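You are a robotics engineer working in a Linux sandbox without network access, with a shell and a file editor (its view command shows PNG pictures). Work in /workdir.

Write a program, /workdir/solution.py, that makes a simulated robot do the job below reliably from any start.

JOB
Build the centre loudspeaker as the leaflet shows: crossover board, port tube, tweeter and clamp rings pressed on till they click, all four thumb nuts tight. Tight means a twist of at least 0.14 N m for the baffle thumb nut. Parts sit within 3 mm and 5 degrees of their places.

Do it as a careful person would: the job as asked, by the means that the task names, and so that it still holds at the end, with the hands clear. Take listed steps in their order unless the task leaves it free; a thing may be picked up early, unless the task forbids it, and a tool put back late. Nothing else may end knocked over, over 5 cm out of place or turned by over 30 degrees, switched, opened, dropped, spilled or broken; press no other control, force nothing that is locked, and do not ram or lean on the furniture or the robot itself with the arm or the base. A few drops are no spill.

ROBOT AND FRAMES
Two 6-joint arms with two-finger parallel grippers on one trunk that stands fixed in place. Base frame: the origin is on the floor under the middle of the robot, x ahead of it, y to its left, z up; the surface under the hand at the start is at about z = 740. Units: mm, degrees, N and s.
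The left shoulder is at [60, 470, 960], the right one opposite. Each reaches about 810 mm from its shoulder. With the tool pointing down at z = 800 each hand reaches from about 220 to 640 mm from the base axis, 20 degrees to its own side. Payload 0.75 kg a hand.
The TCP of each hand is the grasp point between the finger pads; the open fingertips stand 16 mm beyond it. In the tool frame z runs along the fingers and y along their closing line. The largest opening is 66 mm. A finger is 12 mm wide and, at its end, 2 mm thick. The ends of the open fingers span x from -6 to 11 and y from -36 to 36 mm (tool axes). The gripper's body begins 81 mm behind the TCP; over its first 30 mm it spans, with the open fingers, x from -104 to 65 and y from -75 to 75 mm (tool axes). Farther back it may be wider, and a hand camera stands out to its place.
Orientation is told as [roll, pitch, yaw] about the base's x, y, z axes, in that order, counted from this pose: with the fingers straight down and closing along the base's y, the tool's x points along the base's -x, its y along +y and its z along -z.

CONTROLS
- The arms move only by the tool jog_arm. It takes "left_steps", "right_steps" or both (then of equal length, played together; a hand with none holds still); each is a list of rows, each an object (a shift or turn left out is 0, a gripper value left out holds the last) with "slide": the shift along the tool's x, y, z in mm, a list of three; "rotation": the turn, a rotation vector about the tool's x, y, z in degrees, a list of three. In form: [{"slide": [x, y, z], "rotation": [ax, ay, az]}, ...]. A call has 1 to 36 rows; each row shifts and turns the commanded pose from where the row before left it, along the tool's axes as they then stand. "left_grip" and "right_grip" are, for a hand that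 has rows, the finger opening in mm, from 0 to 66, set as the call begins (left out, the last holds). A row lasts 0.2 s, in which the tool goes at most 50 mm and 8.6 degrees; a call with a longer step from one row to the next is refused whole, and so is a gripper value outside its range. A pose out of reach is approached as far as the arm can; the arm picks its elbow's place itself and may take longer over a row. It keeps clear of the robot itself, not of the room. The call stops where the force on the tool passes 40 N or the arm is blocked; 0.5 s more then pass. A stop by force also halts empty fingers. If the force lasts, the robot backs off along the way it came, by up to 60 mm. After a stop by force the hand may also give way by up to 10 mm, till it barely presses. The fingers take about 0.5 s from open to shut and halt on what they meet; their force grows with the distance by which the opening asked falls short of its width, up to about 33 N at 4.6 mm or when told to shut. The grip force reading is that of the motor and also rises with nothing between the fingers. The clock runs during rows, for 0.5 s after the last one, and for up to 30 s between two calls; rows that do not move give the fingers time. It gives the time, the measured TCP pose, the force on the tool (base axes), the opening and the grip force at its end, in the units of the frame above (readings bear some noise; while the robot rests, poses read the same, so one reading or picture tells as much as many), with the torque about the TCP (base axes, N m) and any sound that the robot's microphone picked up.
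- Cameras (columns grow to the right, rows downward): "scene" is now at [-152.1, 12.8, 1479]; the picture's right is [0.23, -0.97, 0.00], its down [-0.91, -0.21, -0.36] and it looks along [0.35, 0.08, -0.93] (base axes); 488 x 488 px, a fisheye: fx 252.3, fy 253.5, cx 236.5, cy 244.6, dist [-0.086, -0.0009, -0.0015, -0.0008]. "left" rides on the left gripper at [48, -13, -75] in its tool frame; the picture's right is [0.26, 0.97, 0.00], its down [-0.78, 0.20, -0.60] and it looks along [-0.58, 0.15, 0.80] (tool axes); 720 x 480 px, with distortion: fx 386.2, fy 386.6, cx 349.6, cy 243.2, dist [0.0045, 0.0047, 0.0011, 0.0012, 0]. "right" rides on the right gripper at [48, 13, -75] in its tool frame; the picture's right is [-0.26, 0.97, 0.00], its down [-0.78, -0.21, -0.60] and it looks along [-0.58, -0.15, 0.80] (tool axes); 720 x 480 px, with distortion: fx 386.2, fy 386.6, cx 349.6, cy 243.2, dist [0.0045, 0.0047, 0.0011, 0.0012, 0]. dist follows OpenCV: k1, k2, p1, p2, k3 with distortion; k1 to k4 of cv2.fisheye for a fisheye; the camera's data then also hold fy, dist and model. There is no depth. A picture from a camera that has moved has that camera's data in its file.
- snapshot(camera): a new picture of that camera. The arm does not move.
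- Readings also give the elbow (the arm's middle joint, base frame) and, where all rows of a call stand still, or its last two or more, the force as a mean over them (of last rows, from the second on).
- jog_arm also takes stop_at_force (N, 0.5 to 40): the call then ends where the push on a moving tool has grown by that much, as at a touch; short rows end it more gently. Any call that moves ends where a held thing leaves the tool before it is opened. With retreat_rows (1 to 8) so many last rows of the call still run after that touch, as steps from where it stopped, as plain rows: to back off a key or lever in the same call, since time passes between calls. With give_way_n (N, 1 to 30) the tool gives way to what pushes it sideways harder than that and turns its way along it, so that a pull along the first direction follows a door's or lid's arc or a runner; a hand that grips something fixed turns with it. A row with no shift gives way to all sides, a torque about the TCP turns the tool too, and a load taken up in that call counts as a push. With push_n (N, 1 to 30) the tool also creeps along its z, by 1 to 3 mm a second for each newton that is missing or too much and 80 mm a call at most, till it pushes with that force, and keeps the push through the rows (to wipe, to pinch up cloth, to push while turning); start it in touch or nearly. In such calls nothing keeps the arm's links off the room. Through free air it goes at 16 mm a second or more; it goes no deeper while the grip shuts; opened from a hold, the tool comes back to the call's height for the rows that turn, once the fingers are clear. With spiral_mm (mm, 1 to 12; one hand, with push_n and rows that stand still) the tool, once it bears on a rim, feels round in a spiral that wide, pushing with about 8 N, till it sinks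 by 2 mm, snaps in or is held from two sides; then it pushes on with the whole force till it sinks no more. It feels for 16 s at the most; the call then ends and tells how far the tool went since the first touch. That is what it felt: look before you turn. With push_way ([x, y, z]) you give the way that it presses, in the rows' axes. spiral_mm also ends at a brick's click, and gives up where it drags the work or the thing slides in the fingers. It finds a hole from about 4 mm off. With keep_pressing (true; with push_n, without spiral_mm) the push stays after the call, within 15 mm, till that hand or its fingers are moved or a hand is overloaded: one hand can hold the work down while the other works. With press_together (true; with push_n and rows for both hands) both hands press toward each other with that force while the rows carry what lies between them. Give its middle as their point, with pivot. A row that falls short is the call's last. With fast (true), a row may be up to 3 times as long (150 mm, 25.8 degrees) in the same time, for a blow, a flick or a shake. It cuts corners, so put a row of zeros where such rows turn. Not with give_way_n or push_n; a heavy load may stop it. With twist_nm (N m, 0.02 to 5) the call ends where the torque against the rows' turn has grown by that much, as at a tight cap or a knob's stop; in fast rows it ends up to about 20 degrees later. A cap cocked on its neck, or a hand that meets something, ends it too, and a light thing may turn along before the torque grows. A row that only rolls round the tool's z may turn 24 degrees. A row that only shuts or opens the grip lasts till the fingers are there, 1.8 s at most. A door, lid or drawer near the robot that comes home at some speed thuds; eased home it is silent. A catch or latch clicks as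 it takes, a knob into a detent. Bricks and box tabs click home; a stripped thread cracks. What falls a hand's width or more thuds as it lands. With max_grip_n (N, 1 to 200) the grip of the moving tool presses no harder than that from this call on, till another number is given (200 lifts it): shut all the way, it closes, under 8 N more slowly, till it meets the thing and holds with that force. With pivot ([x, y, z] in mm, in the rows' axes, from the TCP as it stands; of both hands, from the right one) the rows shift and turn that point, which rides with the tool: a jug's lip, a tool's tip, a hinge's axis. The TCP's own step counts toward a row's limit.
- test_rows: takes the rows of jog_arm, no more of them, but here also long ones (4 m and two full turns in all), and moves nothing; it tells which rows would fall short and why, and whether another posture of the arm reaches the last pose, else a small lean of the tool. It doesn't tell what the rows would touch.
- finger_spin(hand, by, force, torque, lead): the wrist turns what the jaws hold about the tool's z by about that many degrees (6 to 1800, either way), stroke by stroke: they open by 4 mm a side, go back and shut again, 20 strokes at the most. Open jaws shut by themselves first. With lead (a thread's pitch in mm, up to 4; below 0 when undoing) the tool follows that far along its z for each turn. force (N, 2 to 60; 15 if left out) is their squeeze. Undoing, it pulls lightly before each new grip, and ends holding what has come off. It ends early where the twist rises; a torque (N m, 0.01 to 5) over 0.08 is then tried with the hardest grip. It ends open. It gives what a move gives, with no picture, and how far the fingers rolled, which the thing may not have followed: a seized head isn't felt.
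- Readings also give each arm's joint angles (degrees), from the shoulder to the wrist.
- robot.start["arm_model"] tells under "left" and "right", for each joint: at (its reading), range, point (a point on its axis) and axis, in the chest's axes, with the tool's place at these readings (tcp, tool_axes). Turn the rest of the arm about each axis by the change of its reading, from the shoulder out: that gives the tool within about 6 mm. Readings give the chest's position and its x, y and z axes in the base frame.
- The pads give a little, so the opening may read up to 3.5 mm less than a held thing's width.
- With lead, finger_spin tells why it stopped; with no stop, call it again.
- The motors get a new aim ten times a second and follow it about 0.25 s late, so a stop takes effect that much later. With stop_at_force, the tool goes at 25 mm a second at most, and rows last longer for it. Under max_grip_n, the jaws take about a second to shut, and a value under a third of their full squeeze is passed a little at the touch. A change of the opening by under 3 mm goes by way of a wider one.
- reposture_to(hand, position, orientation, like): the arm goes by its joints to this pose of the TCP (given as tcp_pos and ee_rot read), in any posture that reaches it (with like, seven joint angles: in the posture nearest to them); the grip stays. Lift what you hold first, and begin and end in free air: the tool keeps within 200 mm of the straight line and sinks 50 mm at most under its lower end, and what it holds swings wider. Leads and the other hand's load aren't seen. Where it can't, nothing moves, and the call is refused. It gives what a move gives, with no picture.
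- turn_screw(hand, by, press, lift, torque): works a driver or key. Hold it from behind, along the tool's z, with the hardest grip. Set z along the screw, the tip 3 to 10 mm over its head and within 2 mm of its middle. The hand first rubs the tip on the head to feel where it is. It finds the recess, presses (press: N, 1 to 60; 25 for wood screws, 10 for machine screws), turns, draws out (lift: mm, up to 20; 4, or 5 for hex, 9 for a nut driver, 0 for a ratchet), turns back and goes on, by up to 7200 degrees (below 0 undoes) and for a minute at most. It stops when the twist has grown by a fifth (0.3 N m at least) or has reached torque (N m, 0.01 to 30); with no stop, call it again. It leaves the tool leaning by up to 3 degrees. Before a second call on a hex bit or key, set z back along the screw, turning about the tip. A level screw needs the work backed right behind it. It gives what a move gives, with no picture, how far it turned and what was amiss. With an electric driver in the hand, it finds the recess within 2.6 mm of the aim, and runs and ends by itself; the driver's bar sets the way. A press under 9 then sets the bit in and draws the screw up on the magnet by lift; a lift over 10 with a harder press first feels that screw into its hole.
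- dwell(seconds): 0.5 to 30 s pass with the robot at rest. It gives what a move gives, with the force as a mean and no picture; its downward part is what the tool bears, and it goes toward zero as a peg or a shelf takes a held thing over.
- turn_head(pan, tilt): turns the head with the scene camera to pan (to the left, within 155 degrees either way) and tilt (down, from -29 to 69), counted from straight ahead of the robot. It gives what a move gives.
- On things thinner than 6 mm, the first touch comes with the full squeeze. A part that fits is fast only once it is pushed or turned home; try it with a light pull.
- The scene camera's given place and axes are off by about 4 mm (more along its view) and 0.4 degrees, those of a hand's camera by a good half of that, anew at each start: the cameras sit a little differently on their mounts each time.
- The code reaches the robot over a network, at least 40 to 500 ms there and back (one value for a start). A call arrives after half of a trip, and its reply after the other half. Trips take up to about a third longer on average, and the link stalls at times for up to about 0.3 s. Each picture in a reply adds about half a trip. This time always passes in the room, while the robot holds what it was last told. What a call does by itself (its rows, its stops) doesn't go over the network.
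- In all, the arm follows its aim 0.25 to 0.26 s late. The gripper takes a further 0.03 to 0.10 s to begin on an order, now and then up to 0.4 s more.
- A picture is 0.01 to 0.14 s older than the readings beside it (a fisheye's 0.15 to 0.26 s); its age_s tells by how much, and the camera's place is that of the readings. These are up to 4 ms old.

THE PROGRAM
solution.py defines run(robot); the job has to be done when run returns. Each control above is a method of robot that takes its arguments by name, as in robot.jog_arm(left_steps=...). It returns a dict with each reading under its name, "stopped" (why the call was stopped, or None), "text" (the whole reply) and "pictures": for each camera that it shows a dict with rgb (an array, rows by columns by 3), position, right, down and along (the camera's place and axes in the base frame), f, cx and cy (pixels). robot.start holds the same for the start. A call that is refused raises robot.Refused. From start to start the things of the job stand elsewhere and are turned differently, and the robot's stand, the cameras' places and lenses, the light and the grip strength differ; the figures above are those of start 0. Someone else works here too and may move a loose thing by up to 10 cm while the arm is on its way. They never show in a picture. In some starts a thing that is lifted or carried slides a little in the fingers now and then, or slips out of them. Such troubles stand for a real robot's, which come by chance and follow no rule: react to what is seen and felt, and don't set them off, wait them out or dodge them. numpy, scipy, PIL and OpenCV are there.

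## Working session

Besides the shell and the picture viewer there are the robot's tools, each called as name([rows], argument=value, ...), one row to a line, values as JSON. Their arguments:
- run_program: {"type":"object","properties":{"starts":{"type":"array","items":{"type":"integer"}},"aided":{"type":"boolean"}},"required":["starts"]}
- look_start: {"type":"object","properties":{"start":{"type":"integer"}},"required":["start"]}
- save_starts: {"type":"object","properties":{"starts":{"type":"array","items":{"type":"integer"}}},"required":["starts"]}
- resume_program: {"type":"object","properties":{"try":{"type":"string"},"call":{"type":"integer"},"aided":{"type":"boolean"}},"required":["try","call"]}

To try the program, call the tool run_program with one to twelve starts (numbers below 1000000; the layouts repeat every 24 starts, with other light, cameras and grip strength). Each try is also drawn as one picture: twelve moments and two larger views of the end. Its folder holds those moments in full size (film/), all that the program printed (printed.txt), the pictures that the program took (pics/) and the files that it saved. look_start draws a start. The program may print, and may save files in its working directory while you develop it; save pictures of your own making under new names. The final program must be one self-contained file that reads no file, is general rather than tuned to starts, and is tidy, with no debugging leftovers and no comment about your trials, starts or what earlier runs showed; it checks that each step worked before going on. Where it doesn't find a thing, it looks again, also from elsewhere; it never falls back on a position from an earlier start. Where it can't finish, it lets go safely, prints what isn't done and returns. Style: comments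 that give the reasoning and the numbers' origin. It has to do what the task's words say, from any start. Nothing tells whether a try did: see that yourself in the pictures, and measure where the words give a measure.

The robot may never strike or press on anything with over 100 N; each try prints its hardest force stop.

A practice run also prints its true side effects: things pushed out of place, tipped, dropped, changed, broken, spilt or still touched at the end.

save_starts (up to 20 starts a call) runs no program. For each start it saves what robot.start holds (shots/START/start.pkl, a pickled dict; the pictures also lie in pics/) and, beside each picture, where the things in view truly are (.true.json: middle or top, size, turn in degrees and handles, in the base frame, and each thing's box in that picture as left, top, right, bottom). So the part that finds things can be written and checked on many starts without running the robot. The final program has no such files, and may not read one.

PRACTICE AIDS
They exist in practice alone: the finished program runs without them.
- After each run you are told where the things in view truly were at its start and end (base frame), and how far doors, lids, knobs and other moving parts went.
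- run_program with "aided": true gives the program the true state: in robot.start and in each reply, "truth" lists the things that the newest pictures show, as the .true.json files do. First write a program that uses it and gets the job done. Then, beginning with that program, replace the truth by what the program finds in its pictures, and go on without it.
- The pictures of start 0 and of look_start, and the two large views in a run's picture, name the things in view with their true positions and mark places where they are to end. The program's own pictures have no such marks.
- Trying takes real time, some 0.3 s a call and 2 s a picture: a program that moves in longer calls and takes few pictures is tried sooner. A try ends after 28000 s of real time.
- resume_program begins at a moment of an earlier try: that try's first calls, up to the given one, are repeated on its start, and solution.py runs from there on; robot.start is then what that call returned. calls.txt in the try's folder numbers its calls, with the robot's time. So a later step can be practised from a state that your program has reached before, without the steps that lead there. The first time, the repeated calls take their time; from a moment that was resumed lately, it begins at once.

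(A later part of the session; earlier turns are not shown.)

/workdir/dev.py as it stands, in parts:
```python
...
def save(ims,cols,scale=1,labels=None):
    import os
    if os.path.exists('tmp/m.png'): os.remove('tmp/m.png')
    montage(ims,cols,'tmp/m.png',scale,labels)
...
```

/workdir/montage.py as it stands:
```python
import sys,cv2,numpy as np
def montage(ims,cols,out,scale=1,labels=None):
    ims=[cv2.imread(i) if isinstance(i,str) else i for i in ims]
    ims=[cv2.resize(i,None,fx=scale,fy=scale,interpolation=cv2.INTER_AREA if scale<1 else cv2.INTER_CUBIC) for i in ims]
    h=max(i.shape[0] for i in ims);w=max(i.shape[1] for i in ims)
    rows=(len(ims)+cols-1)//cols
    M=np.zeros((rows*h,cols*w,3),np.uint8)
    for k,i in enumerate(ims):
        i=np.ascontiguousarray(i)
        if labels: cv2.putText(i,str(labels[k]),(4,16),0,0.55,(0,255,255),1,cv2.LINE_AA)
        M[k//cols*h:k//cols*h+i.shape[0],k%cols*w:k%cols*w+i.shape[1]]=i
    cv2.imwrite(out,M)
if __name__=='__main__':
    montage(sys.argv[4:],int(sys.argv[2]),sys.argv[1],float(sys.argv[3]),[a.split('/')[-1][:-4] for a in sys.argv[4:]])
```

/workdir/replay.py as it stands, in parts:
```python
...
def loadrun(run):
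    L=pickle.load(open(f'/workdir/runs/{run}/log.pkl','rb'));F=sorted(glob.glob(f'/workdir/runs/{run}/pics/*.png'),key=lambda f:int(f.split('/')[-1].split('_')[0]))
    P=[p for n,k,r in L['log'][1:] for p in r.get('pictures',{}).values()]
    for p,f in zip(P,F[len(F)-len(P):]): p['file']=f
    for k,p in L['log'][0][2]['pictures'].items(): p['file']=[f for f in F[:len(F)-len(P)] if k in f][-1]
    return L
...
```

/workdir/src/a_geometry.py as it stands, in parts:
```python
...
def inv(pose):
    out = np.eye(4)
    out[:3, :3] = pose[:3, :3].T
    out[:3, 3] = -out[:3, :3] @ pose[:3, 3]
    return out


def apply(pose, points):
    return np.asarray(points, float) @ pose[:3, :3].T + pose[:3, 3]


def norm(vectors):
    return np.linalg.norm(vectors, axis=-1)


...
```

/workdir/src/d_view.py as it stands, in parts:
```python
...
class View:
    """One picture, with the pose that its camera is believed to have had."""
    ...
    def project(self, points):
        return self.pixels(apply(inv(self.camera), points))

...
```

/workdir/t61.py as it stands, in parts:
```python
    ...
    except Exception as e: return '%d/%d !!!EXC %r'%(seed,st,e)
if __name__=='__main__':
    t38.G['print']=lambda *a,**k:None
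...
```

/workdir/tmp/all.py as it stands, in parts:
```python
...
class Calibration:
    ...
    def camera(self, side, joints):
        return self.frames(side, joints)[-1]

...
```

run_program(starts=[132,133,134,135,136,137,138,139,140,141,142,143], aided=false)

```text
start 132: the program ran to its end; ended at 2778 s after 1275 calls; force stops 0; side effects: none; picture: runs/037_start132/film.png
truly, at the start (base frame, mm): speaker cabinet middle [450.0, 20.0, 788.0], turned -90.0 degrees; window brace middle [441.0, 286.0, 778.0], turned -2.0 degrees; front baffle middle [414.0, 427.0, 762.0], turned -2.0 degrees; felt pad middle [326.0, 134.0, 751.0], turned -57.0 degrees; felt pad middle [581.0, 132.0, 751.0], turned -54.0 degrees; woofer middle [295.0, 37.0, 761.0], turned 128.0 degrees; woofer middle [362.0, -374.0, 767.0], turned 121.0 degrees; crossover board middle [509.0, 284.0, 757.0], turned -92.0 degrees; tweeter middle [419.0, -289.0, 758.0], turned 31.0 degrees; port tube middle [343.0, -260.0, 773.0], turned -103.0 degrees; clamp ring middle [614.0, -91.0, 746.0], turned 172.0 degrees; clamp ring middle [507.0, -479.0, 746.0], turned -3.0 degrees; baffle thumb nut middle [552.0, 54.0, 747.0], turned -31.0 degrees; baffle thumb nut middle [575.0, -348.0, 750.0], turned 106.0 degrees; speaker driver tray middle [420.0, -290.0, 746.0], turned -90.0 degrees; speaker panel tray middle [412.0, 352.0, 749.0], turned -92.0 degrees
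truly, at the end (base frame, mm): speaker cabinet middle [320.0, 13.0, 788.0], turned -90.0 degrees; front baffle middle [320.0, 6.0, 819.0], turned -90.0 degrees; felt pad middle [320.0, -87.0, 760.0], turned 90.0 degrees; woofer middle [320.0, 52.0, 811.0], turned 144.0 degrees; woofer middle [321.0, -68.0, 811.0], turned 163.0 degrees; tweeter middle [320.0, -8.0, 821.0], turned 71.0 degrees; port tube middle [320.0, 110.0, 806.0], turned -59.0 degrees; clamp ring middle [321.0, -68.0, 830.0], turned -87.0 degrees; clamp ring middle [320.0, 52.0, 830.0], turned -139.0 degrees; baffle thumb nut middle [363.0, 141.0, 831.0], turned -56.0 degrees; baffle thumb nut middle [364.0, -127.0, 831.0], turned 72.0 degrees; orange plug middle [300.0, -621.0, 746.0], turned -175.0 degrees; orange plug middle [340.0, -621.0, 746.0], turned -80.0 degrees; red plug middle [374.0, -621.0, 746.0], turned -6.0 degrees; red plug middle [414.0, -621.0, 746.0], turned -144.0 degrees; blue gig t-shirt middle [392.0, 749.0, 793.0], its own corners (two of the hem, then the upper outer ends) [[482.0, 719.0, 742.0], [437.0, 737.0, 741.0], [468.0, 809.0, 755.0], [470.0, 787.0, 742.0]], the middle of its top edge [350.0, 748.0, 838.0], 10% lying open
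Trying again: the crossover board slipped out of the fingers.
Trying again: the thumb nut is no longer where it lay.
The loudspeaker is built.

start 133: the program ran to its end; ended at 2436 s after 1297 calls; force stops 0; side effects: none; picture: runs/037_start133/film.png
truly, at the start (base frame, mm): speaker cabinet middle [598.0, 119.0, 788.0], turned -93.0 degrees; window brace middle [522.0, 385.0, 778.0], turned -6.0 degrees; front baffle middle [504.0, 528.0, 762.0], turned -6.0 degrees; felt pad middle [420.0, 142.0, 751.0], turned 174.0 degrees; felt pad middle [336.0, 182.0, 751.0], turned -158.0 degrees; woofer middle [455.0, 40.0, 761.0], turned 120.0 degrees; woofer middle [312.0, -223.0, 761.0], turned -160.0 degrees; crossover board middle [583.0, 412.0, 757.0], turned 160.0 degrees; tweeter middle [361.0, -4.0, 752.0], turned 0.0 degrees; port tube middle [665.0, -212.0, 767.0], turned 9.0 degrees; clamp ring middle [504.0, -191.0, 752.0], turned 57.0 degrees; clamp ring middle [662.0, -344.0, 746.0], turned 16.0 degrees; baffle thumb nut middle [455.0, -335.0, 750.0], turned 19.0 degrees; baffle thumb nut middle [403.0, -359.0, 747.0], turned -129.0 degrees; baffle thumb nut middle [643.0, -158.0, 747.0], turned 47.0 degrees; speaker driver tray middle [470.0, -190.0, 746.0], turned -90.0 degrees
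truly, at the end (base frame, mm): speaker cabinet middle [353.0, 109.0, 788.0], turned -95.0 degrees; front baffle middle [352.0, 103.0, 819.0], turned -95.0 degrees; woofer middle [356.0, 149.0, 811.0], turned 131.0 degrees; woofer middle [345.0, 30.0, 811.0], turned -17.0 degrees; tweeter middle [351.0, 89.0, 821.0], turned 39.0 degrees; port tube middle [362.0, 207.0, 806.0], turned 48.0 degrees; clamp ring middle [356.0, 149.0, 830.0], turned 19.0 degrees; clamp ring middle [345.0, 29.0, 830.0], turned 99.0 degrees; orange plug middle [350.0, -521.0, 746.0], turned -175.0 degrees; orange plug middle [390.0, -521.0, 746.0], turned -80.0 degrees; red plug middle [424.0, -521.0, 746.0], turned -6.0 degrees; orange lead middle [370.0, -663.0, 742.0]; red plug middle [464.0, -521.0, 746.0], turned -144.0 degrees; red lead middle [444.0, -663.0, 742.0]; yellow plug middle [498.0, -521.0, 746.0], turned -175.0 degrees; speaker panel tray middle [496.0, 453.0, 749.0], turned -96.0 degrees
The loudspeaker is built.

start 134: the program ran to its end; ended at 2128 s after 1210 calls; force stops 0; side effects: none; picture: runs/037_start134/film.png
truly, at the start (base frame, mm): speaker cabinet middle [450.0, -30.0, 788.0], turned -90.0 degrees; window brace middle [472.0, 232.0, 778.0], turned -1.0 degrees; front baffle middle [441.0, 373.0, 762.0], turned -1.0 degrees; felt pad middle [330.0, 234.0, 757.0], turned -1.0 degrees; felt pad middle [405.0, 233.0, 757.0], turned -1.0 degrees; woofer middle [443.0, -329.0, 767.0], turned -132.0 degrees; woofer middle [417.0, -240.0, 767.0], turned -40.0 degrees; crossover board middle [290.0, 84.0, 751.0], turned -4.0 degrees; tweeter middle [403.0, -500.0, 752.0], turned 26.0 degrees; port tube middle [615.0, -493.0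, 767.0], turned -123.0 degrees; clamp ring middle [289.0, -103.0, 746.0], turned -41.0 degrees; clamp ring middle [321.0, -414.0, 752.0], turned 126.0 degrees; baffle thumb nut middle [364.0, -108.0, 747.0], turned 2.0 degrees; baffle thumb nut middle [570.0, -384.0, 750.0], turned -86.0 degrees; baffle thumb nut middle [622.0, -347.0, 747.0], turned -138.0 degrees; baffle thumb nut middle [328.0, -529.0, 747.0], turned 138.0 degrees
truly, at the end (base frame, mm): speaker cabinet middle [325.0, 12.0, 788.0], turned -92.0 degrees; front baffle middle [325.0, 5.0, 819.0], turned -92.0 degrees; felt pad middle [327.0, 39.0, 760.0], turned 88.0 degrees; woofer middle [322.0, -69.0, 811.0], turned -89.0 degrees; woofer middle [326.0, 51.0, 811.0], turned 152.0 degrees; crossover board middle [324.0, -24.0, 765.0], turned -92.0 degrees; tweeter middle [324.0, -9.0, 821.0], turned 132.0 degrees; port tube middle [329.0, 109.0, 806.0], turned -51.0 degrees; clamp ring middle [322.0, -69.0, 830.0], turned -14.0 degrees; clamp ring middle [327.0, 51.0, 830.0], turned -26.0 degrees; baffle thumb nut middle [374.0, 138.0, 831.0], turned -104.0 degrees; blue gig t-shirt middle [392.0, 699.0, 793.0], its own corners (two of the hem, then the upper outer ends) [[482.0, 669.0, 742.0], [437.0, 687.0, 741.0], [468.0, 759.0, 755.0], [470.0, 737.0, 742.0]], the middle of its top edge [350.0, 698.0, 838.0], 10% lying open; orange plug middle [300.0, -671.0, 746.0], turned -175.0 degrees; orange plug middle [340.0, -671.0, 746.0], turned -80.0 degrees; red plug middle [374.0, -671.0, 746.0], turned -6.0 degrees; red plug middle [414.0, -671.0, 746.0], turned -144.0 degrees
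Trying again: the felt pad is no longer where it lay.
The loudspeaker is built.

start 135: the program ran to its end; ended at 2393 s after 1193 calls; force stops 0; side effects: none; picture: runs/037_start135/film.png
truly, at the start (base frame, mm): speaker cabinet middle [450.0, 70.0, 788.0], turned -90.0 degrees; window brace middle [449.0, 326.0, 778.0], turned 3.0 degrees; front baffle middle [410.0, 464.0, 762.0], turned 3.0 degrees; felt pad middle [308.0, 319.0, 757.0], turned 3.0 degrees; felt pad middle [382.0, 323.0, 757.0], turned 3.0 degrees; woofer middle [404.0, -147.0, 767.0], turned -138.0 degrees; woofer middle [460.0, -260.0, 767.0], turned 20.0 degrees; crossover board middle [335.0, 162.0, 751.0], turned 70.0 degrees; tweeter middle [330.0, -243.0, 758.0], turned 172.0 degrees; port tube middle [307.0, -427.0, 767.0], turned 77.0 degrees; clamp ring middle [387.0, -448.0, 746.0], turned 78.0 degrees; clamp ring middle [314.0, 8.0, 746.0], turned 129.0 degrees; baffle thumb nut middle [557.0, -39.0, 747.0], turned 134.0 degrees; baffle thumb nut middle [315.0, 94.0, 747.0], turned -15.0 degrees; speaker driver tray middle [420.0, -240.0, 746.0], turned -90.0 degrees; speaker panel tray middle [414.0, 390.0, 749.0], turned -87.0 degrees
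truly, at the end (base frame, mm): speaker cabinet middle [380.0, 64.0, 788.0], turned -100.0 degrees; front baffle middle [379.0, 58.0, 819.0], turned -100.0 degrees; woofer middle [388.0, 103.0, 811.0], turned 32.0 degrees; woofer middle [366.0, -15.0, 811.0], turned 39.0 degrees; tweeter middle [377.0, 44.0, 821.0], turned 27.0 degrees; port tube middle [398.0, 160.0, 806.0], turned 142.0 degrees; clamp ring middle [366.0, -15.0, 830.0], turned 129.0 degrees; clamp ring middle [388.0, 103.0, 830.0], turned -121.0 degrees; baffle thumb nut middle [446.0, 183.0, 831.0], turned -15.0 degrees; orange plug middle [300.0, -571.0, 746.0], turned -175.0 degrees; orange plug middle [340.0, -571.0, 746.0], turned -80.0 degrees; red plug middle [374.0, -571.0, 746.0], turned -6.0 degrees; red plug middle [414.0, -571.0, 746.0], turned -144.0 degrees; yellow plug middle [448.0, -571.0, 746.0], turned -175.0 degrees; orange lead middle [320.0, -713.0, 742.0]; yellow plug middle [488.0, -571.0, 746.0], turned -80.0 degrees
The loudspeaker is built.

start 136: the program ran to its end; ended at 3422 s after 1671 calls; force stops 0; side effects: none; picture: runs/037_start136/film.png
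truly, at the start (base frame, mm): speaker cabinet middle [528.0, 61.0, 788.0], turned -86.0 degrees; window brace middle [507.0, 337.0, 778.0], turned 2.0 degrees; front baffle middle [469.0, 476.0, 762.0], turned 2.0 degrees; felt pad middle [334.0, 195.0, 751.0], turned -64.0 degrees; felt pad middle [398.0, 85.0, 751.0], turned -74.0 degrees; woofer middle [512.0, -156.0, 767.0], turned 12.0 degrees; woofer middle [714.0, -211.0, 761.0], turned -148.0 degrees; crossover board middle [575.0, 340.0, 757.0], turned -88.0 degrees; tweeter middle [600.0, -433.0, 752.0], turned 13.0 degrees; port tube middle [360.0, -310.0, 773.0], turned -77.0 degrees; clamp ring middle [387.0, -234.0, 752.0], turned 123.0 degrees; clamp ring middle [500.0, -443.0, 746.0], turned -110.0 degrees; baffle thumb nut middle [354.0, -164.0, 753.0], turned -122.0 degrees; baffle thumb nut middle [428.0, 147.0, 747.0], turned -159.0 degrees; baffle thumb nut middle [411.0, -49.0, 747.0], turned 20.0 degrees; speaker driver tray middle [470.0, -240.0, 746.0], turned -90.0 degrees
truly, at the end (base frame, mm): speaker cabinet middle [349.0, 56.0, 788.0], turned -94.0 degrees; front baffle middle [350.0, 50.0, 819.0], turned -94.0 degrees; woofer middle [487.0, -217.0, 769.0], turned -49.0 degrees; woofer middle [353.0, 96.0, 811.0], turned 87.0 degrees; tweeter middle [349.0, 36.0, 821.0], turned 69.0 degrees; port tube middle [358.0, 153.0, 806.0], turned -20.0 degrees; clamp ring middle [395.0, -229.0, 752.0], turned 125.0 degrees; clamp ring middle [500.0, -443.0, 746.0], turned -110.0 degrees; orange plug middle [350.0, -571.0, 746.0], turned -175.0 degrees; orange plug middle [390.0, -571.0, 746.0], turned -80.0 degrees; red plug middle [424.0, -571.0, 746.0], turned -6.0 degrees; red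 plug middle [464.0, -571.0, 746.0], turned -144.0 degrees; orange lead middle [370.0, -713.0, 742.0]; yellow plug middle [498.0, -571.0, 746.0], turned -175.0 degrees; speaker panel tray middle [472.0, 401.0, 749.0], turned -88.0 degrees; red lead middle [444.0, -713.0, 742.0]
Trying again: the woofer has been moved.
Trying again: the thumb nut has been moved.
Stopped: a woofer is nowhere to be seen. Not done: woofer, clamp ring, clamp ring.

start 137: the program ran to its end; ended at 2285 s after 1188 calls; force stops 0; side effects: none; picture: runs/037_start137/film.png
truly, at the start (base frame, mm): speaker cabinet middle [387.0, 133.0, 788.0], turned 50.0 degrees; window brace middle [512.0, 380.0, 778.0], turned 0.0 degrees; front baffle middle [480.0, 520.0, 762.0], turned 0.0 degrees; felt pad middle [606.0, 242.0, 751.0], turned 51.0 degrees; felt pad middle [435.0, 397.0, 757.0], turned -110.0 degrees; woofer middle [691.0, -239.0, 761.0], turned -28.0 degrees; woofer middle [496.0, -372.0, 761.0], turned -124.0 degrees; crossover board middle [580.0, 380.0, 757.0], turned -90.0 degrees; tweeter middle [386.0, -353.0, 752.0], turned 75.0 degrees; port tube middle [288.0, -159.0, 767.0], turned 34.0 degrees; clamp ring middle [619.0, 136.0, 746.0], turned -40.0 degrees; clamp ring middle [492.0, -96.0, 752.0], turned 129.0 degrees; baffle thumb nut middle [559.0, -291.0, 753.0], turned -23.0 degrees; baffle thumb nut middle [568.0, -152.0, 753.0], turned -128.0 degrees; baffle thumb nut middle [600.0, 24.0, 747.0], turned -113.0 degrees; baffle thumb nut middle [379.0, -202.0, 753.0], turned 12.0 degrees
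truly, at the end (base frame, mm): speaker cabinet middle [404.0, 122.0, 788.0], turned 56.0 degrees; front baffle middle [408.0, 126.0, 819.0], turned 56.0 degrees; woofer middle [449.0, 187.0, 811.0], turned -91.0 degrees; woofer middle [381.0, 89.0, 811.0], turned -158.0 degrees; tweeter middle [416.0, 138.0, 821.0], turned 70.0 degrees; port tube middle [349.0, 40.0, 806.0], turned -166.0 degrees; clamp ring middle [382.0, 88.0, 830.0], turned 45.0 degrees; clamp ring middle [449.0, 187.0, 830.0], turned 5.0 degrees; baffle thumb nut middle [519.0, 213.0, 831.0], turned -61.0 degrees; baffle thumb nut middle [369.0, -8.0, 831.0], turned -2.0 degrees; orange plug middle [350.0, -521.0, 746.0], turned -175.0 degrees; orange plug middle [390.0, -521.0, 746.0], turned -80.0 degrees; red plug middle [424.0, -521.0, 746.0], turned -6.0 degrees; orange lead middle [370.0, -663.0, 742.0]; red plug middle [464.0, -521.0, 746.0], turned -144.0 degrees; yellow plug middle [498.0, -521.0, 746.0], turned -175.0 degrees
The loudspeaker is built.

start 138: the program ran to its end; ended at 2560 s after 1316 calls; force stops 1, the hardest at 40 N; side effects: none; picture: runs/037_start138/film.png
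truly, at the start (base frame, mm): speaker cabinet middle [546.0, -36.0, 788.0], turned -9.0 degrees; window brace middle [562.0, 280.0, 778.0], turned 0.0 degrees; front baffle middle [530.0, 420.0, 762.0], turned 0.0 degrees; felt pad middle [420.0, 280.0, 757.0], turned 0.0 degrees; felt pad middle [419.0, 130.0, 751.0], turned -43.0 degrees; woofer middle [605.0, -212.0, 767.0], turned -90.0 degrees; woofer middle [362.0, -376.0, 761.0], turned -49.0 degrees; crossover board middle [646.0, 117.0, 751.0], turned -9.0 degrees; tweeter middle [678.0, -330.0, 752.0], turned -28.0 degrees; port tube middle [691.0, -474.0, 767.0], turned 118.0 degrees; clamp ring middle [515.0, -212.0, 752.0], turned -90.0 degrees; clamp ring middle [515.0, -300.0, 752.0], turned -90.0 degrees; baffle thumb nut middle [469.0, -474.0, 747.0], turned -119.0 degrees; baffle thumb nut middle [617.0, -142.0, 747.0], turned -81.0 degrees; baffle thumb nut middle [445.0, -220.0, 753.0], turned 175.0 degrees; baffle thumb nut middle [617.0, -401.0, 753.0], turned -180.0 degrees
truly, at the end (base frame, mm): speaker cabinet middle [413.0, 48.0, 788.0], turned -95.0 degrees; front baffle middle [413.0, 42.0, 819.0], turned -95.0 degrees; woofer middle [417.0, 87.0, 811.0], turned 27.0 degrees; woofer middle [408.0, -32.0, 811.0], turned -9.0 degrees; tweeter middle [412.0, 28.0, 821.0], turned 12.0 degrees; port tube middle [422.0, 145.0, 806.0], turned -156.0 degrees; clamp ring middle [417.0, 88.0, 830.0], turned -171.0 degrees; clamp ring middle [407.0, -32.0, 830.0], turned -48.0 degrees; baffle thumb nut middle [468.0, 172.0, 831.0], turned 115.0 degrees; orange plug middle [400.0, -621.0, 746.0], turned -175.0 degrees; orange plug middle [440.0, -621.0, 746.0], turned -80.0 degrees; red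 plug middle [474.0, -621.0, 746.0], turned -6.0 degrees; blue gig t-shirt middle [492.0, 749.0, 793.0], its own corners (two of the hem, then the upper outer ends) [[582.0, 719.0, 742.0], [537.0, 737.0, 741.0], [568.0, 809.0, 755.0], [570.0, 787.0, 742.0]], the middle of its top edge [450.0, 748.0, 838.0], 10% lying open; red plug middle [514.0, -621.0, 746.0], turned -144.0 degrees; orange lead middle [420.0, -763.0, 742.0]; yellow plug middle [548.0, -621.0, 746.0], turned -175.0 degrees
Trying again: the fingers did not get the clamp ring.
The loudspeaker is built.

start 139: the program ran to its end; ended at 2505 s after 1353 calls; force stops 0; side effects: none; picture: runs/037_start139/film.png
truly, at the start (base frame, mm): speaker cabinet middle [500.0, 170.0, 788.0], turned -90.0 degrees; window brace middle [512.0, 430.0, 778.0], turned 0.0 degrees; front baffle middle [480.0, 570.0, 762.0], turned 0.0 degrees; felt pad middle [370.0, 430.0, 757.0], turned 0.0 degrees; felt pad middle [445.0, 430.0, 757.0], turned 0.0 degrees; woofer middle [359.0, -49.0, 767.0], turned -144.0 degrees; woofer middle [625.0, 92.0, 761.0], turned 53.0 degrees; crossover board middle [376.0, 290.0, 751.0], turned -34.0 degrees; tweeter middle [646.0, -73.0, 752.0], turned -177.0 degrees; port tube middle [690.0, -281.0, 767.0], turned 132.0 degrees; clamp ring middle [376.0, 179.0, 746.0], turned -41.0 degrees; clamp ring middle [677.0, -178.0, 746.0], turned 20.0 degrees; baffle thumb nut middle [439.0, -340.0, 747.0], turned -93.0 degrees; baffle thumb nut middle [554.0, -152.0, 753.0], turned 171.0 degrees; baffle thumb nut middle [283.0, -193.0, 747.0], turned 161.0 degrees; speaker driver tray middle [470.0, -140.0, 746.0], turned -90.0 degrees
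truly, at the end (base frame, mm): speaker cabinet middle [336.0, 189.0, 788.0], turned -90.0 degrees; front baffle middle [336.0, 182.0, 819.0], turned -90.0 degrees; woofer middle [337.0, 227.0, 811.0], turned 34.0 degrees; woofer middle [335.0, 108.0, 811.0], turned 159.0 degrees; tweeter middle [336.0, 168.0, 821.0], turned -103.0 degrees; port tube middle [337.0, 286.0, 806.0], turned -154.0 degrees; clamp ring middle [337.0, 228.0, 830.0], turned 107.0 degrees; clamp ring middle [336.0, 108.0, 830.0], turned 136.0 degrees; baffle thumb nut middle [379.0, 48.0, 831.0], turned 105.0 degrees; baffle thumb nut middle [291.0, 49.0, 831.0], turned 59.0 degrees; orange plug middle [350.0, -471.0, 746.0], turned -175.0 degrees; orange plug middle [390.0, -471.0, 746.0], turned -80.0 degrees; orange lead middle [370.0, -613.0, 742.0]; red plug middle [424.0, -471.0, 746.0], turned -6.0 degrees; red lead middle [444.0, -613.0, 742.0]; red plug middle [464.0, -471.0, 746.0], turned -144.0 degrees
Trying again: the clamp ring does not click.
The loudspeaker is built.

start 140: the program ran to its end; ended at 2151 s after 1205 calls; force stops 0; side effects: none; picture: runs/037_start140/film.png
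truly, at the start (base frame, mm): speaker cabinet middle [450.0, 20.0, 788.0], turned -90.0 degrees; window brace middle [462.0, 280.0, 778.0], turned 0.0 degrees; front baffle middle [430.0, 420.0, 762.0], turned 0.0 degrees; felt pad middle [333.0, 103.0, 751.0], turned 39.0 degrees; felt pad middle [527.0, 279.0, 757.0], turned -113.0 degrees; woofer middle [420.0, -193.0, 767.0], turned -85.0 degrees; woofer middle [336.0, -100.0, 761.0], turned -60.0 degrees; crossover board middle [625.0, 278.0, 751.0], turned -179.0 degrees; tweeter middle [635.0, -429.0, 752.0], turned 28.0 degrees; port tube middle [373.0, -318.0, 773.0], turned -58.0 degrees; clamp ring middle [470.0, -486.0, 746.0], turned -26.0 degrees; baffle thumb nut middle [593.0, 45.0, 747.0], turned 148.0 degrees; baffle thumb nut middle [638.0, -263.0, 747.0], turned 27.0 degrees; baffle thumb nut middle [575.0, -301.0, 747.0], turned 25.0 degrees; speaker driver tray middle [420.0, -290.0, 746.0], turned -90.0 degrees; speaker panel tray middle [430.0, 345.0, 749.0], turned -90.0 degrees
truly, at the end (base frame, mm): speaker cabinet middle [356.0, 30.0, 788.0], turned -92.0 degrees; front baffle middle [355.0, 25.0, 819.0], turned -92.0 degrees; woofer middle [354.0, -50.0, 811.0], turned -72.0 degrees; woofer middle [357.0, 70.0, 811.0], turned 39.0 degrees; tweeter middle [355.0, 11.0, 821.0], turned 87.0 degrees; port tube middle [358.0, 129.0, 806.0], turned -1.0 degrees; clamp ring middle [357.0, 71.0, 830.0], turned -133.0 degrees; clamp ring middle [353.0, -49.0, 830.0], turned 15.0 degrees; baffle thumb nut middle [316.0, 160.0, 831.0], turned -92.0 degrees; baffle thumb nut middle [404.0, 157.0, 831.0], turned 65.0 degrees; orange plug middle [300.0, -621.0, 746.0], turned -175.0 degrees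; orange plug middle [340.0, -621.0, 746.0], turned -80.0 degrees; red plug middle [374.0, -621.0, 746.0], turned -6.0 degrees; red plug middle [414.0, -621.0, 746.0], turned -144.0 degrees; blue gig t-shirt middle [392.0, 749.0, 793.0], its own corners (two of the hem, then the upper outer ends) [[482.0, 719.0, 742.0], [437.0, 737.0, 741.0], [468.0, 809.0, 755.0], [470.0, 787.0, 742.0]], the middle of its top edge [350.0, 748.0, 838.0], 10% lying open; yellow plug middle [448.0, -621.0, 746.0], turned -175.0 degrees
The loudspeaker is built.

start 141: the program ran to its end; ended at 2312 s after 1359 calls; force stops 0; side effects: none; picture: runs/037_start141/film.png
truly, at the start (base frame, mm): speaker cabinet middle [549.0, 154.0, 788.0], turned -93.0 degrees; window brace middle [522.0, 431.0, 778.0], turned 1.0 degrees; front baffle middle [488.0, 570.0, 762.0], turned 1.0 degrees; felt pad middle [380.0, 428.0, 757.0], turned 1.0 degrees; felt pad middle [397.0, 233.0, 751.0], turned -87.0 degrees; woofer middle [313.0, -64.0, 761.0], turned 121.0 degrees; woofer middle [483.0, -73.0, 767.0], turned -123.0 degrees; crossover board middle [467.0, 427.0, 757.0], turned -72.0 degrees; tweeter middle [368.0, -187.0, 758.0], turned 180.0 degrees; port tube middle [623.0, -165.0, 767.0], turned -102.0 degrees; clamp ring middle [690.0, -260.0, 746.0], turned 9.0 degrees; clamp ring middle [372.0, 46.0, 746.0], turned -93.0 degrees; baffle thumb nut middle [429.0, -164.0, 753.0], turned -32.0 degrees; baffle thumb nut middle [443.0, 163.0, 747.0], turned 60.0 degrees; baffle thumb nut middle [392.0, -303.0, 747.0], turned 173.0 degrees; baffle thumb nut middle [374.0, 105.0, 747.0], turned 81.0 degrees
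truly, at the end (base frame, mm): speaker cabinet middle [358.0, 208.0, 788.0], turned -95.0 degrees; front baffle middle [357.0, 201.0, 819.0], turned -96.0 degrees; woofer middle [361.0, 247.0, 811.0], turned -48.0 degrees; woofer middle [349.0, 128.0, 811.0], turned -9.0 degrees; tweeter middle [355.0, 187.0, 821.0], turned 84.0 degrees; port tube middle [367.0, 305.0, 806.0], turned -32.0 degrees; clamp ring middle [350.0, 128.0, 830.0], turned -86.0 degrees; clamp ring middle [361.0, 247.0, 830.0], turned 97.0 degrees; baffle thumb nut middle [301.0, 73.0, 831.0], turned 63.0 degrees; baffle thumb nut middle [388.0, 64.0, 831.0], turned -78.0 degrees; orange plug middle [350.0, -471.0, 746.0], turned -175.0 degrees; orange plug middle [390.0, -471.0, 746.0], turned -80.0 degrees; orange lead middle [370.0, -613.0, 742.0]; red plug middle [424.0, -471.0, 746.0], turned -6.0 degrees; red lead middle [444.0, -613.0, 742.0]; red plug middle [464.0, -471.0, 746.0], turned -144.0 degrees
Trying again: the felt pad is no longer where it lay.
Trying again: the thumb nut slipped out of the fingers.
The loudspeaker is built.

start 142: the program ran to its end; ended at 2365 s after 1294 calls; force stops 0; side effects: none; picture: runs/037_start142/film.png
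truly, at the start (base frame, mm): speaker cabinet middle [487.0, 12.0, 788.0], turned -88.0 degrees; window brace middle [480.0, 285.0, 778.0], turned 0.0 degrees; front baffle middle [448.0, 425.0, 762.0], turned 0.0 degrees; felt pad middle [353.0, 94.0, 751.0], turned 37.0 degrees; felt pad middle [366.0, 275.0, 757.0], turned -136.0 degrees; woofer middle [610.0, -100.0, 761.0], turned -161.0 degrees; woofer middle [336.0, -143.0, 761.0], turned -66.0 degrees; crossover board middle [612.0, 23.0, 751.0], turned 130.0 degrees; tweeter middle [303.0, -345.0, 752.0], turned -163.0 degrees; port tube middle [438.0, -311.0, 773.0], turned 150.0 degrees; clamp ring middle [549.0, -515.0, 746.0], turned -63.0 degrees; clamp ring middle [355.0, -504.0, 746.0], turned -80.0 degrees; baffle thumb nut middle [475.0, -219.0, 753.0], turned 79.0 degrees; baffle thumb nut middle [594.0, -285.0, 753.0], turned 161.0 degrees; baffle thumb nut middle [351.0, -9.0, 747.0], turned 46.0 degrees; baffle thumb nut middle [594.0, -390.0, 753.0], turned 107.0 degrees
truly, at the end (base frame, mm): speaker cabinet middle [343.0, 36.0, 788.0], turned -88.0 degrees; front baffle middle [344.0, 30.0, 819.0], turned -88.0 degrees; woofer middle [346.0, -45.0, 811.0], turned -144.0 degrees; woofer middle [342.0, 76.0, 811.0], turned 86.0 degrees; tweeter middle [344.0, 16.0, 821.0], turned -130.0 degrees; port tube middle [340.0, 134.0, 806.0], turned -162.0 degrees; clamp ring middle [342.0, 76.0, 830.0], turned -100.0 degrees; clamp ring middle [346.0, -44.0, 830.0], turned -123.0 degrees; baffle thumb nut middle [294.0, 163.0, 831.0], turned 124.0 degrees; baffle thumb nut middle [382.0, 166.0, 831.0], turned -123.0 degrees; orange plug middle [350.0, -621.0, 746.0], turned -175.0 degrees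; orange plug middle [390.0, -621.0, 746.0], turned -80.0 degrees; red plug middle [424.0, -621.0, 746.0], turned -6.0 degrees; red plug middle [464.0, -621.0, 746.0], turned -144.0 degrees; blue gig t-shirt middle [442.0, 749.0, 793.0], its own corners (two of the hem, then the upper outer ends) [[532.0, 719.0, 742.0], [487.0, 737.0, 741.0], [518.0, 809.0, 755.0], [520.0, 787.0, 742.0]], the middle of its top edge [400.0, 748.0, 838.0], 10% lying open; yellow plug middle [498.0, -621.0, 746.0], turned -175.0 degrees
Trying again: the woofer is no longer where it lay.
The loudspeaker is built.

start 143: the program ran to its end; ended at 3010 s after 1591 calls; force stops 0; side effects: none; picture: runs/037_start143/film.png
truly, at the start (base frame, mm): speaker cabinet middle [492.0, 33.0, 788.0], turned 8.0 degrees; window brace middle [512.0, 285.0, 778.0], turned 1.0 degrees; front baffle middle [477.0, 424.0, 762.0], turned 1.0 degrees; felt pad middle [370.0, 282.0, 757.0], turned 1.0 degrees; felt pad middle [393.0, 162.0, 751.0], turned -115.0 degrees; woofer middle [555.0, -212.0, 767.0], turned -90.0 degrees; woofer middle [452.0, -339.0, 767.0], turned 156.0 degrees; crossover board middle [580.0, 286.0, 757.0], turned -89.0 degrees; tweeter middle [463.0, -471.0, 752.0], turned 40.0 degrees; port tube middle [375.0, -269.0, 773.0], turned 35.0 degrees; clamp ring middle [402.0, -106.0, 746.0], turned -20.0 degrees; clamp ring middle [735.0, -288.0, 746.0], turned -148.0 degrees; baffle thumb nut middle [640.0, -455.0, 747.0], turned 82.0 degrees; baffle thumb nut middle [535.0, -103.0, 747.0], turned -172.0 degrees; speaker driver tray middle [470.0, -290.0, 746.0], turned -90.0 degrees; speaker panel tray middle [478.0, 349.0, 749.0], turned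 -89.0 degrees
truly, at the end (base frame, mm): speaker cabinet middle [366.0, 50.0, 788.0], turned -84.0 degrees; front baffle middle [366.0, 44.0, 819.0], turned -84.0 degrees; woofer middle [361.0, 89.0, 811.0], turned -144.0 degrees; woofer middle [450.0, -171.0, 771.0], turned -171.0 degrees; tweeter middle [367.0, 30.0, 821.0], turned -62.0 degrees; port tube middle [355.0, 147.0, 806.0], turned 56.0 degrees; clamp ring middle [526.0, -254.0, 752.0], turned 50.0 degrees; clamp ring middle [735.0, -288.0, 746.0], turned -148.0 degrees; orange plug middle [350.0, -621.0, 746.0], turned -175.0 degrees; orange plug middle [390.0, -621.0, 746.0], turned -80.0 degrees; red plug middle [424.0, -621.0, 746.0], turned -6.0 degrees; red plug middle [464.0, -621.0, 746.0], turned -144.0 degrees; blue gig t-shirt middle [442.0, 749.0, 793.0], its own corners (two of the hem, then the upper outer ends) [[532.0, 719.0, 742.0], [487.0, 737.0, 741.0], [518.0, 809.0, 755.0], [520.0, 787.0, 742.0]], the middle of its top edge [400.0, 748.0, 838.0], 10% lying open; yellow plug middle [498.0, -621.0, 746.0], turned -175.0 degrees; orange lead middle [370.0, -763.0, 742.0]; yellow plug middle [538.0, -621.0, 746.0], turned -80.0 degrees
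Trying again: the woofer slipped out of the fingers.
Stopped: a woofer is nowhere to be seen. Not done: woofer, clamp ring, clamp ring.
```

```bash
cd /workdir && cat > crop.py <<'E'
"""crop.py out RUN x y z from to [RUN ...]: crops round a point from the nearest pictures"""
import sys,glob,json,cv2,numpy as np
from dev import *
num=lambda f:int(f.split('/')[-1].split('_')[0])
def load(f):
    j=json.load(open(f[:-4]+'.json'));j['rgb']=cv2.imread(f)[:,:,::-1];return View(j)
if __name__=='__main__':
    rows=[];A=sys.argv[1:]
    for k in range(0,len(A),6):
        run=A[k];p=np.array(A[k+1:k+4],float);C=[]
        for f in glob.glob(f'runs/{run}/pics/*.png'):
            if 'scene' in f or not int(A[k+4])<=num(f)<=int(A[k+5]): continue
            v=load(f);px=v.project(p);d=norm(v.camera[:3,3]-p)
            if (px>40).all() and (px<v.size-40).all() and apply(inv(v.camera),p)[2]>0 and (px[1]<130 or 230<px[0]<480): C.append((d,f,px))
        T=[]
        for d,f,px in sorted(sorted(C,key=lambda c:c[0])[:10],key=lambda c:num(c[1])):
            s=int(386*130/d);im=cv2.resize(cv2.getRectSubPix(cv2.imread(f),(s,s),tuple(px)),(280,280),interpolation=cv2.INTER_CUBIC)
            cv2.putText(im,'%d d%d'%(num(f),d),(3,15),0,.55,(0,255,255),1);T.append(im)
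        T+=[np.zeros((280,280,3),np.uint8)]*(10-len(T));rows+=[np.hstack(T[:5]),np.hstack(T[5:])]
    cv2.imwrite('tmp/m.png',np.vstack(rows))
E
OMP_NUM_THREADS=1 python3 crop.py 037_start136 487 -217 769 1200 2000 037_start143 450 -171 771 1330 2000
```

```text
(no output)
```

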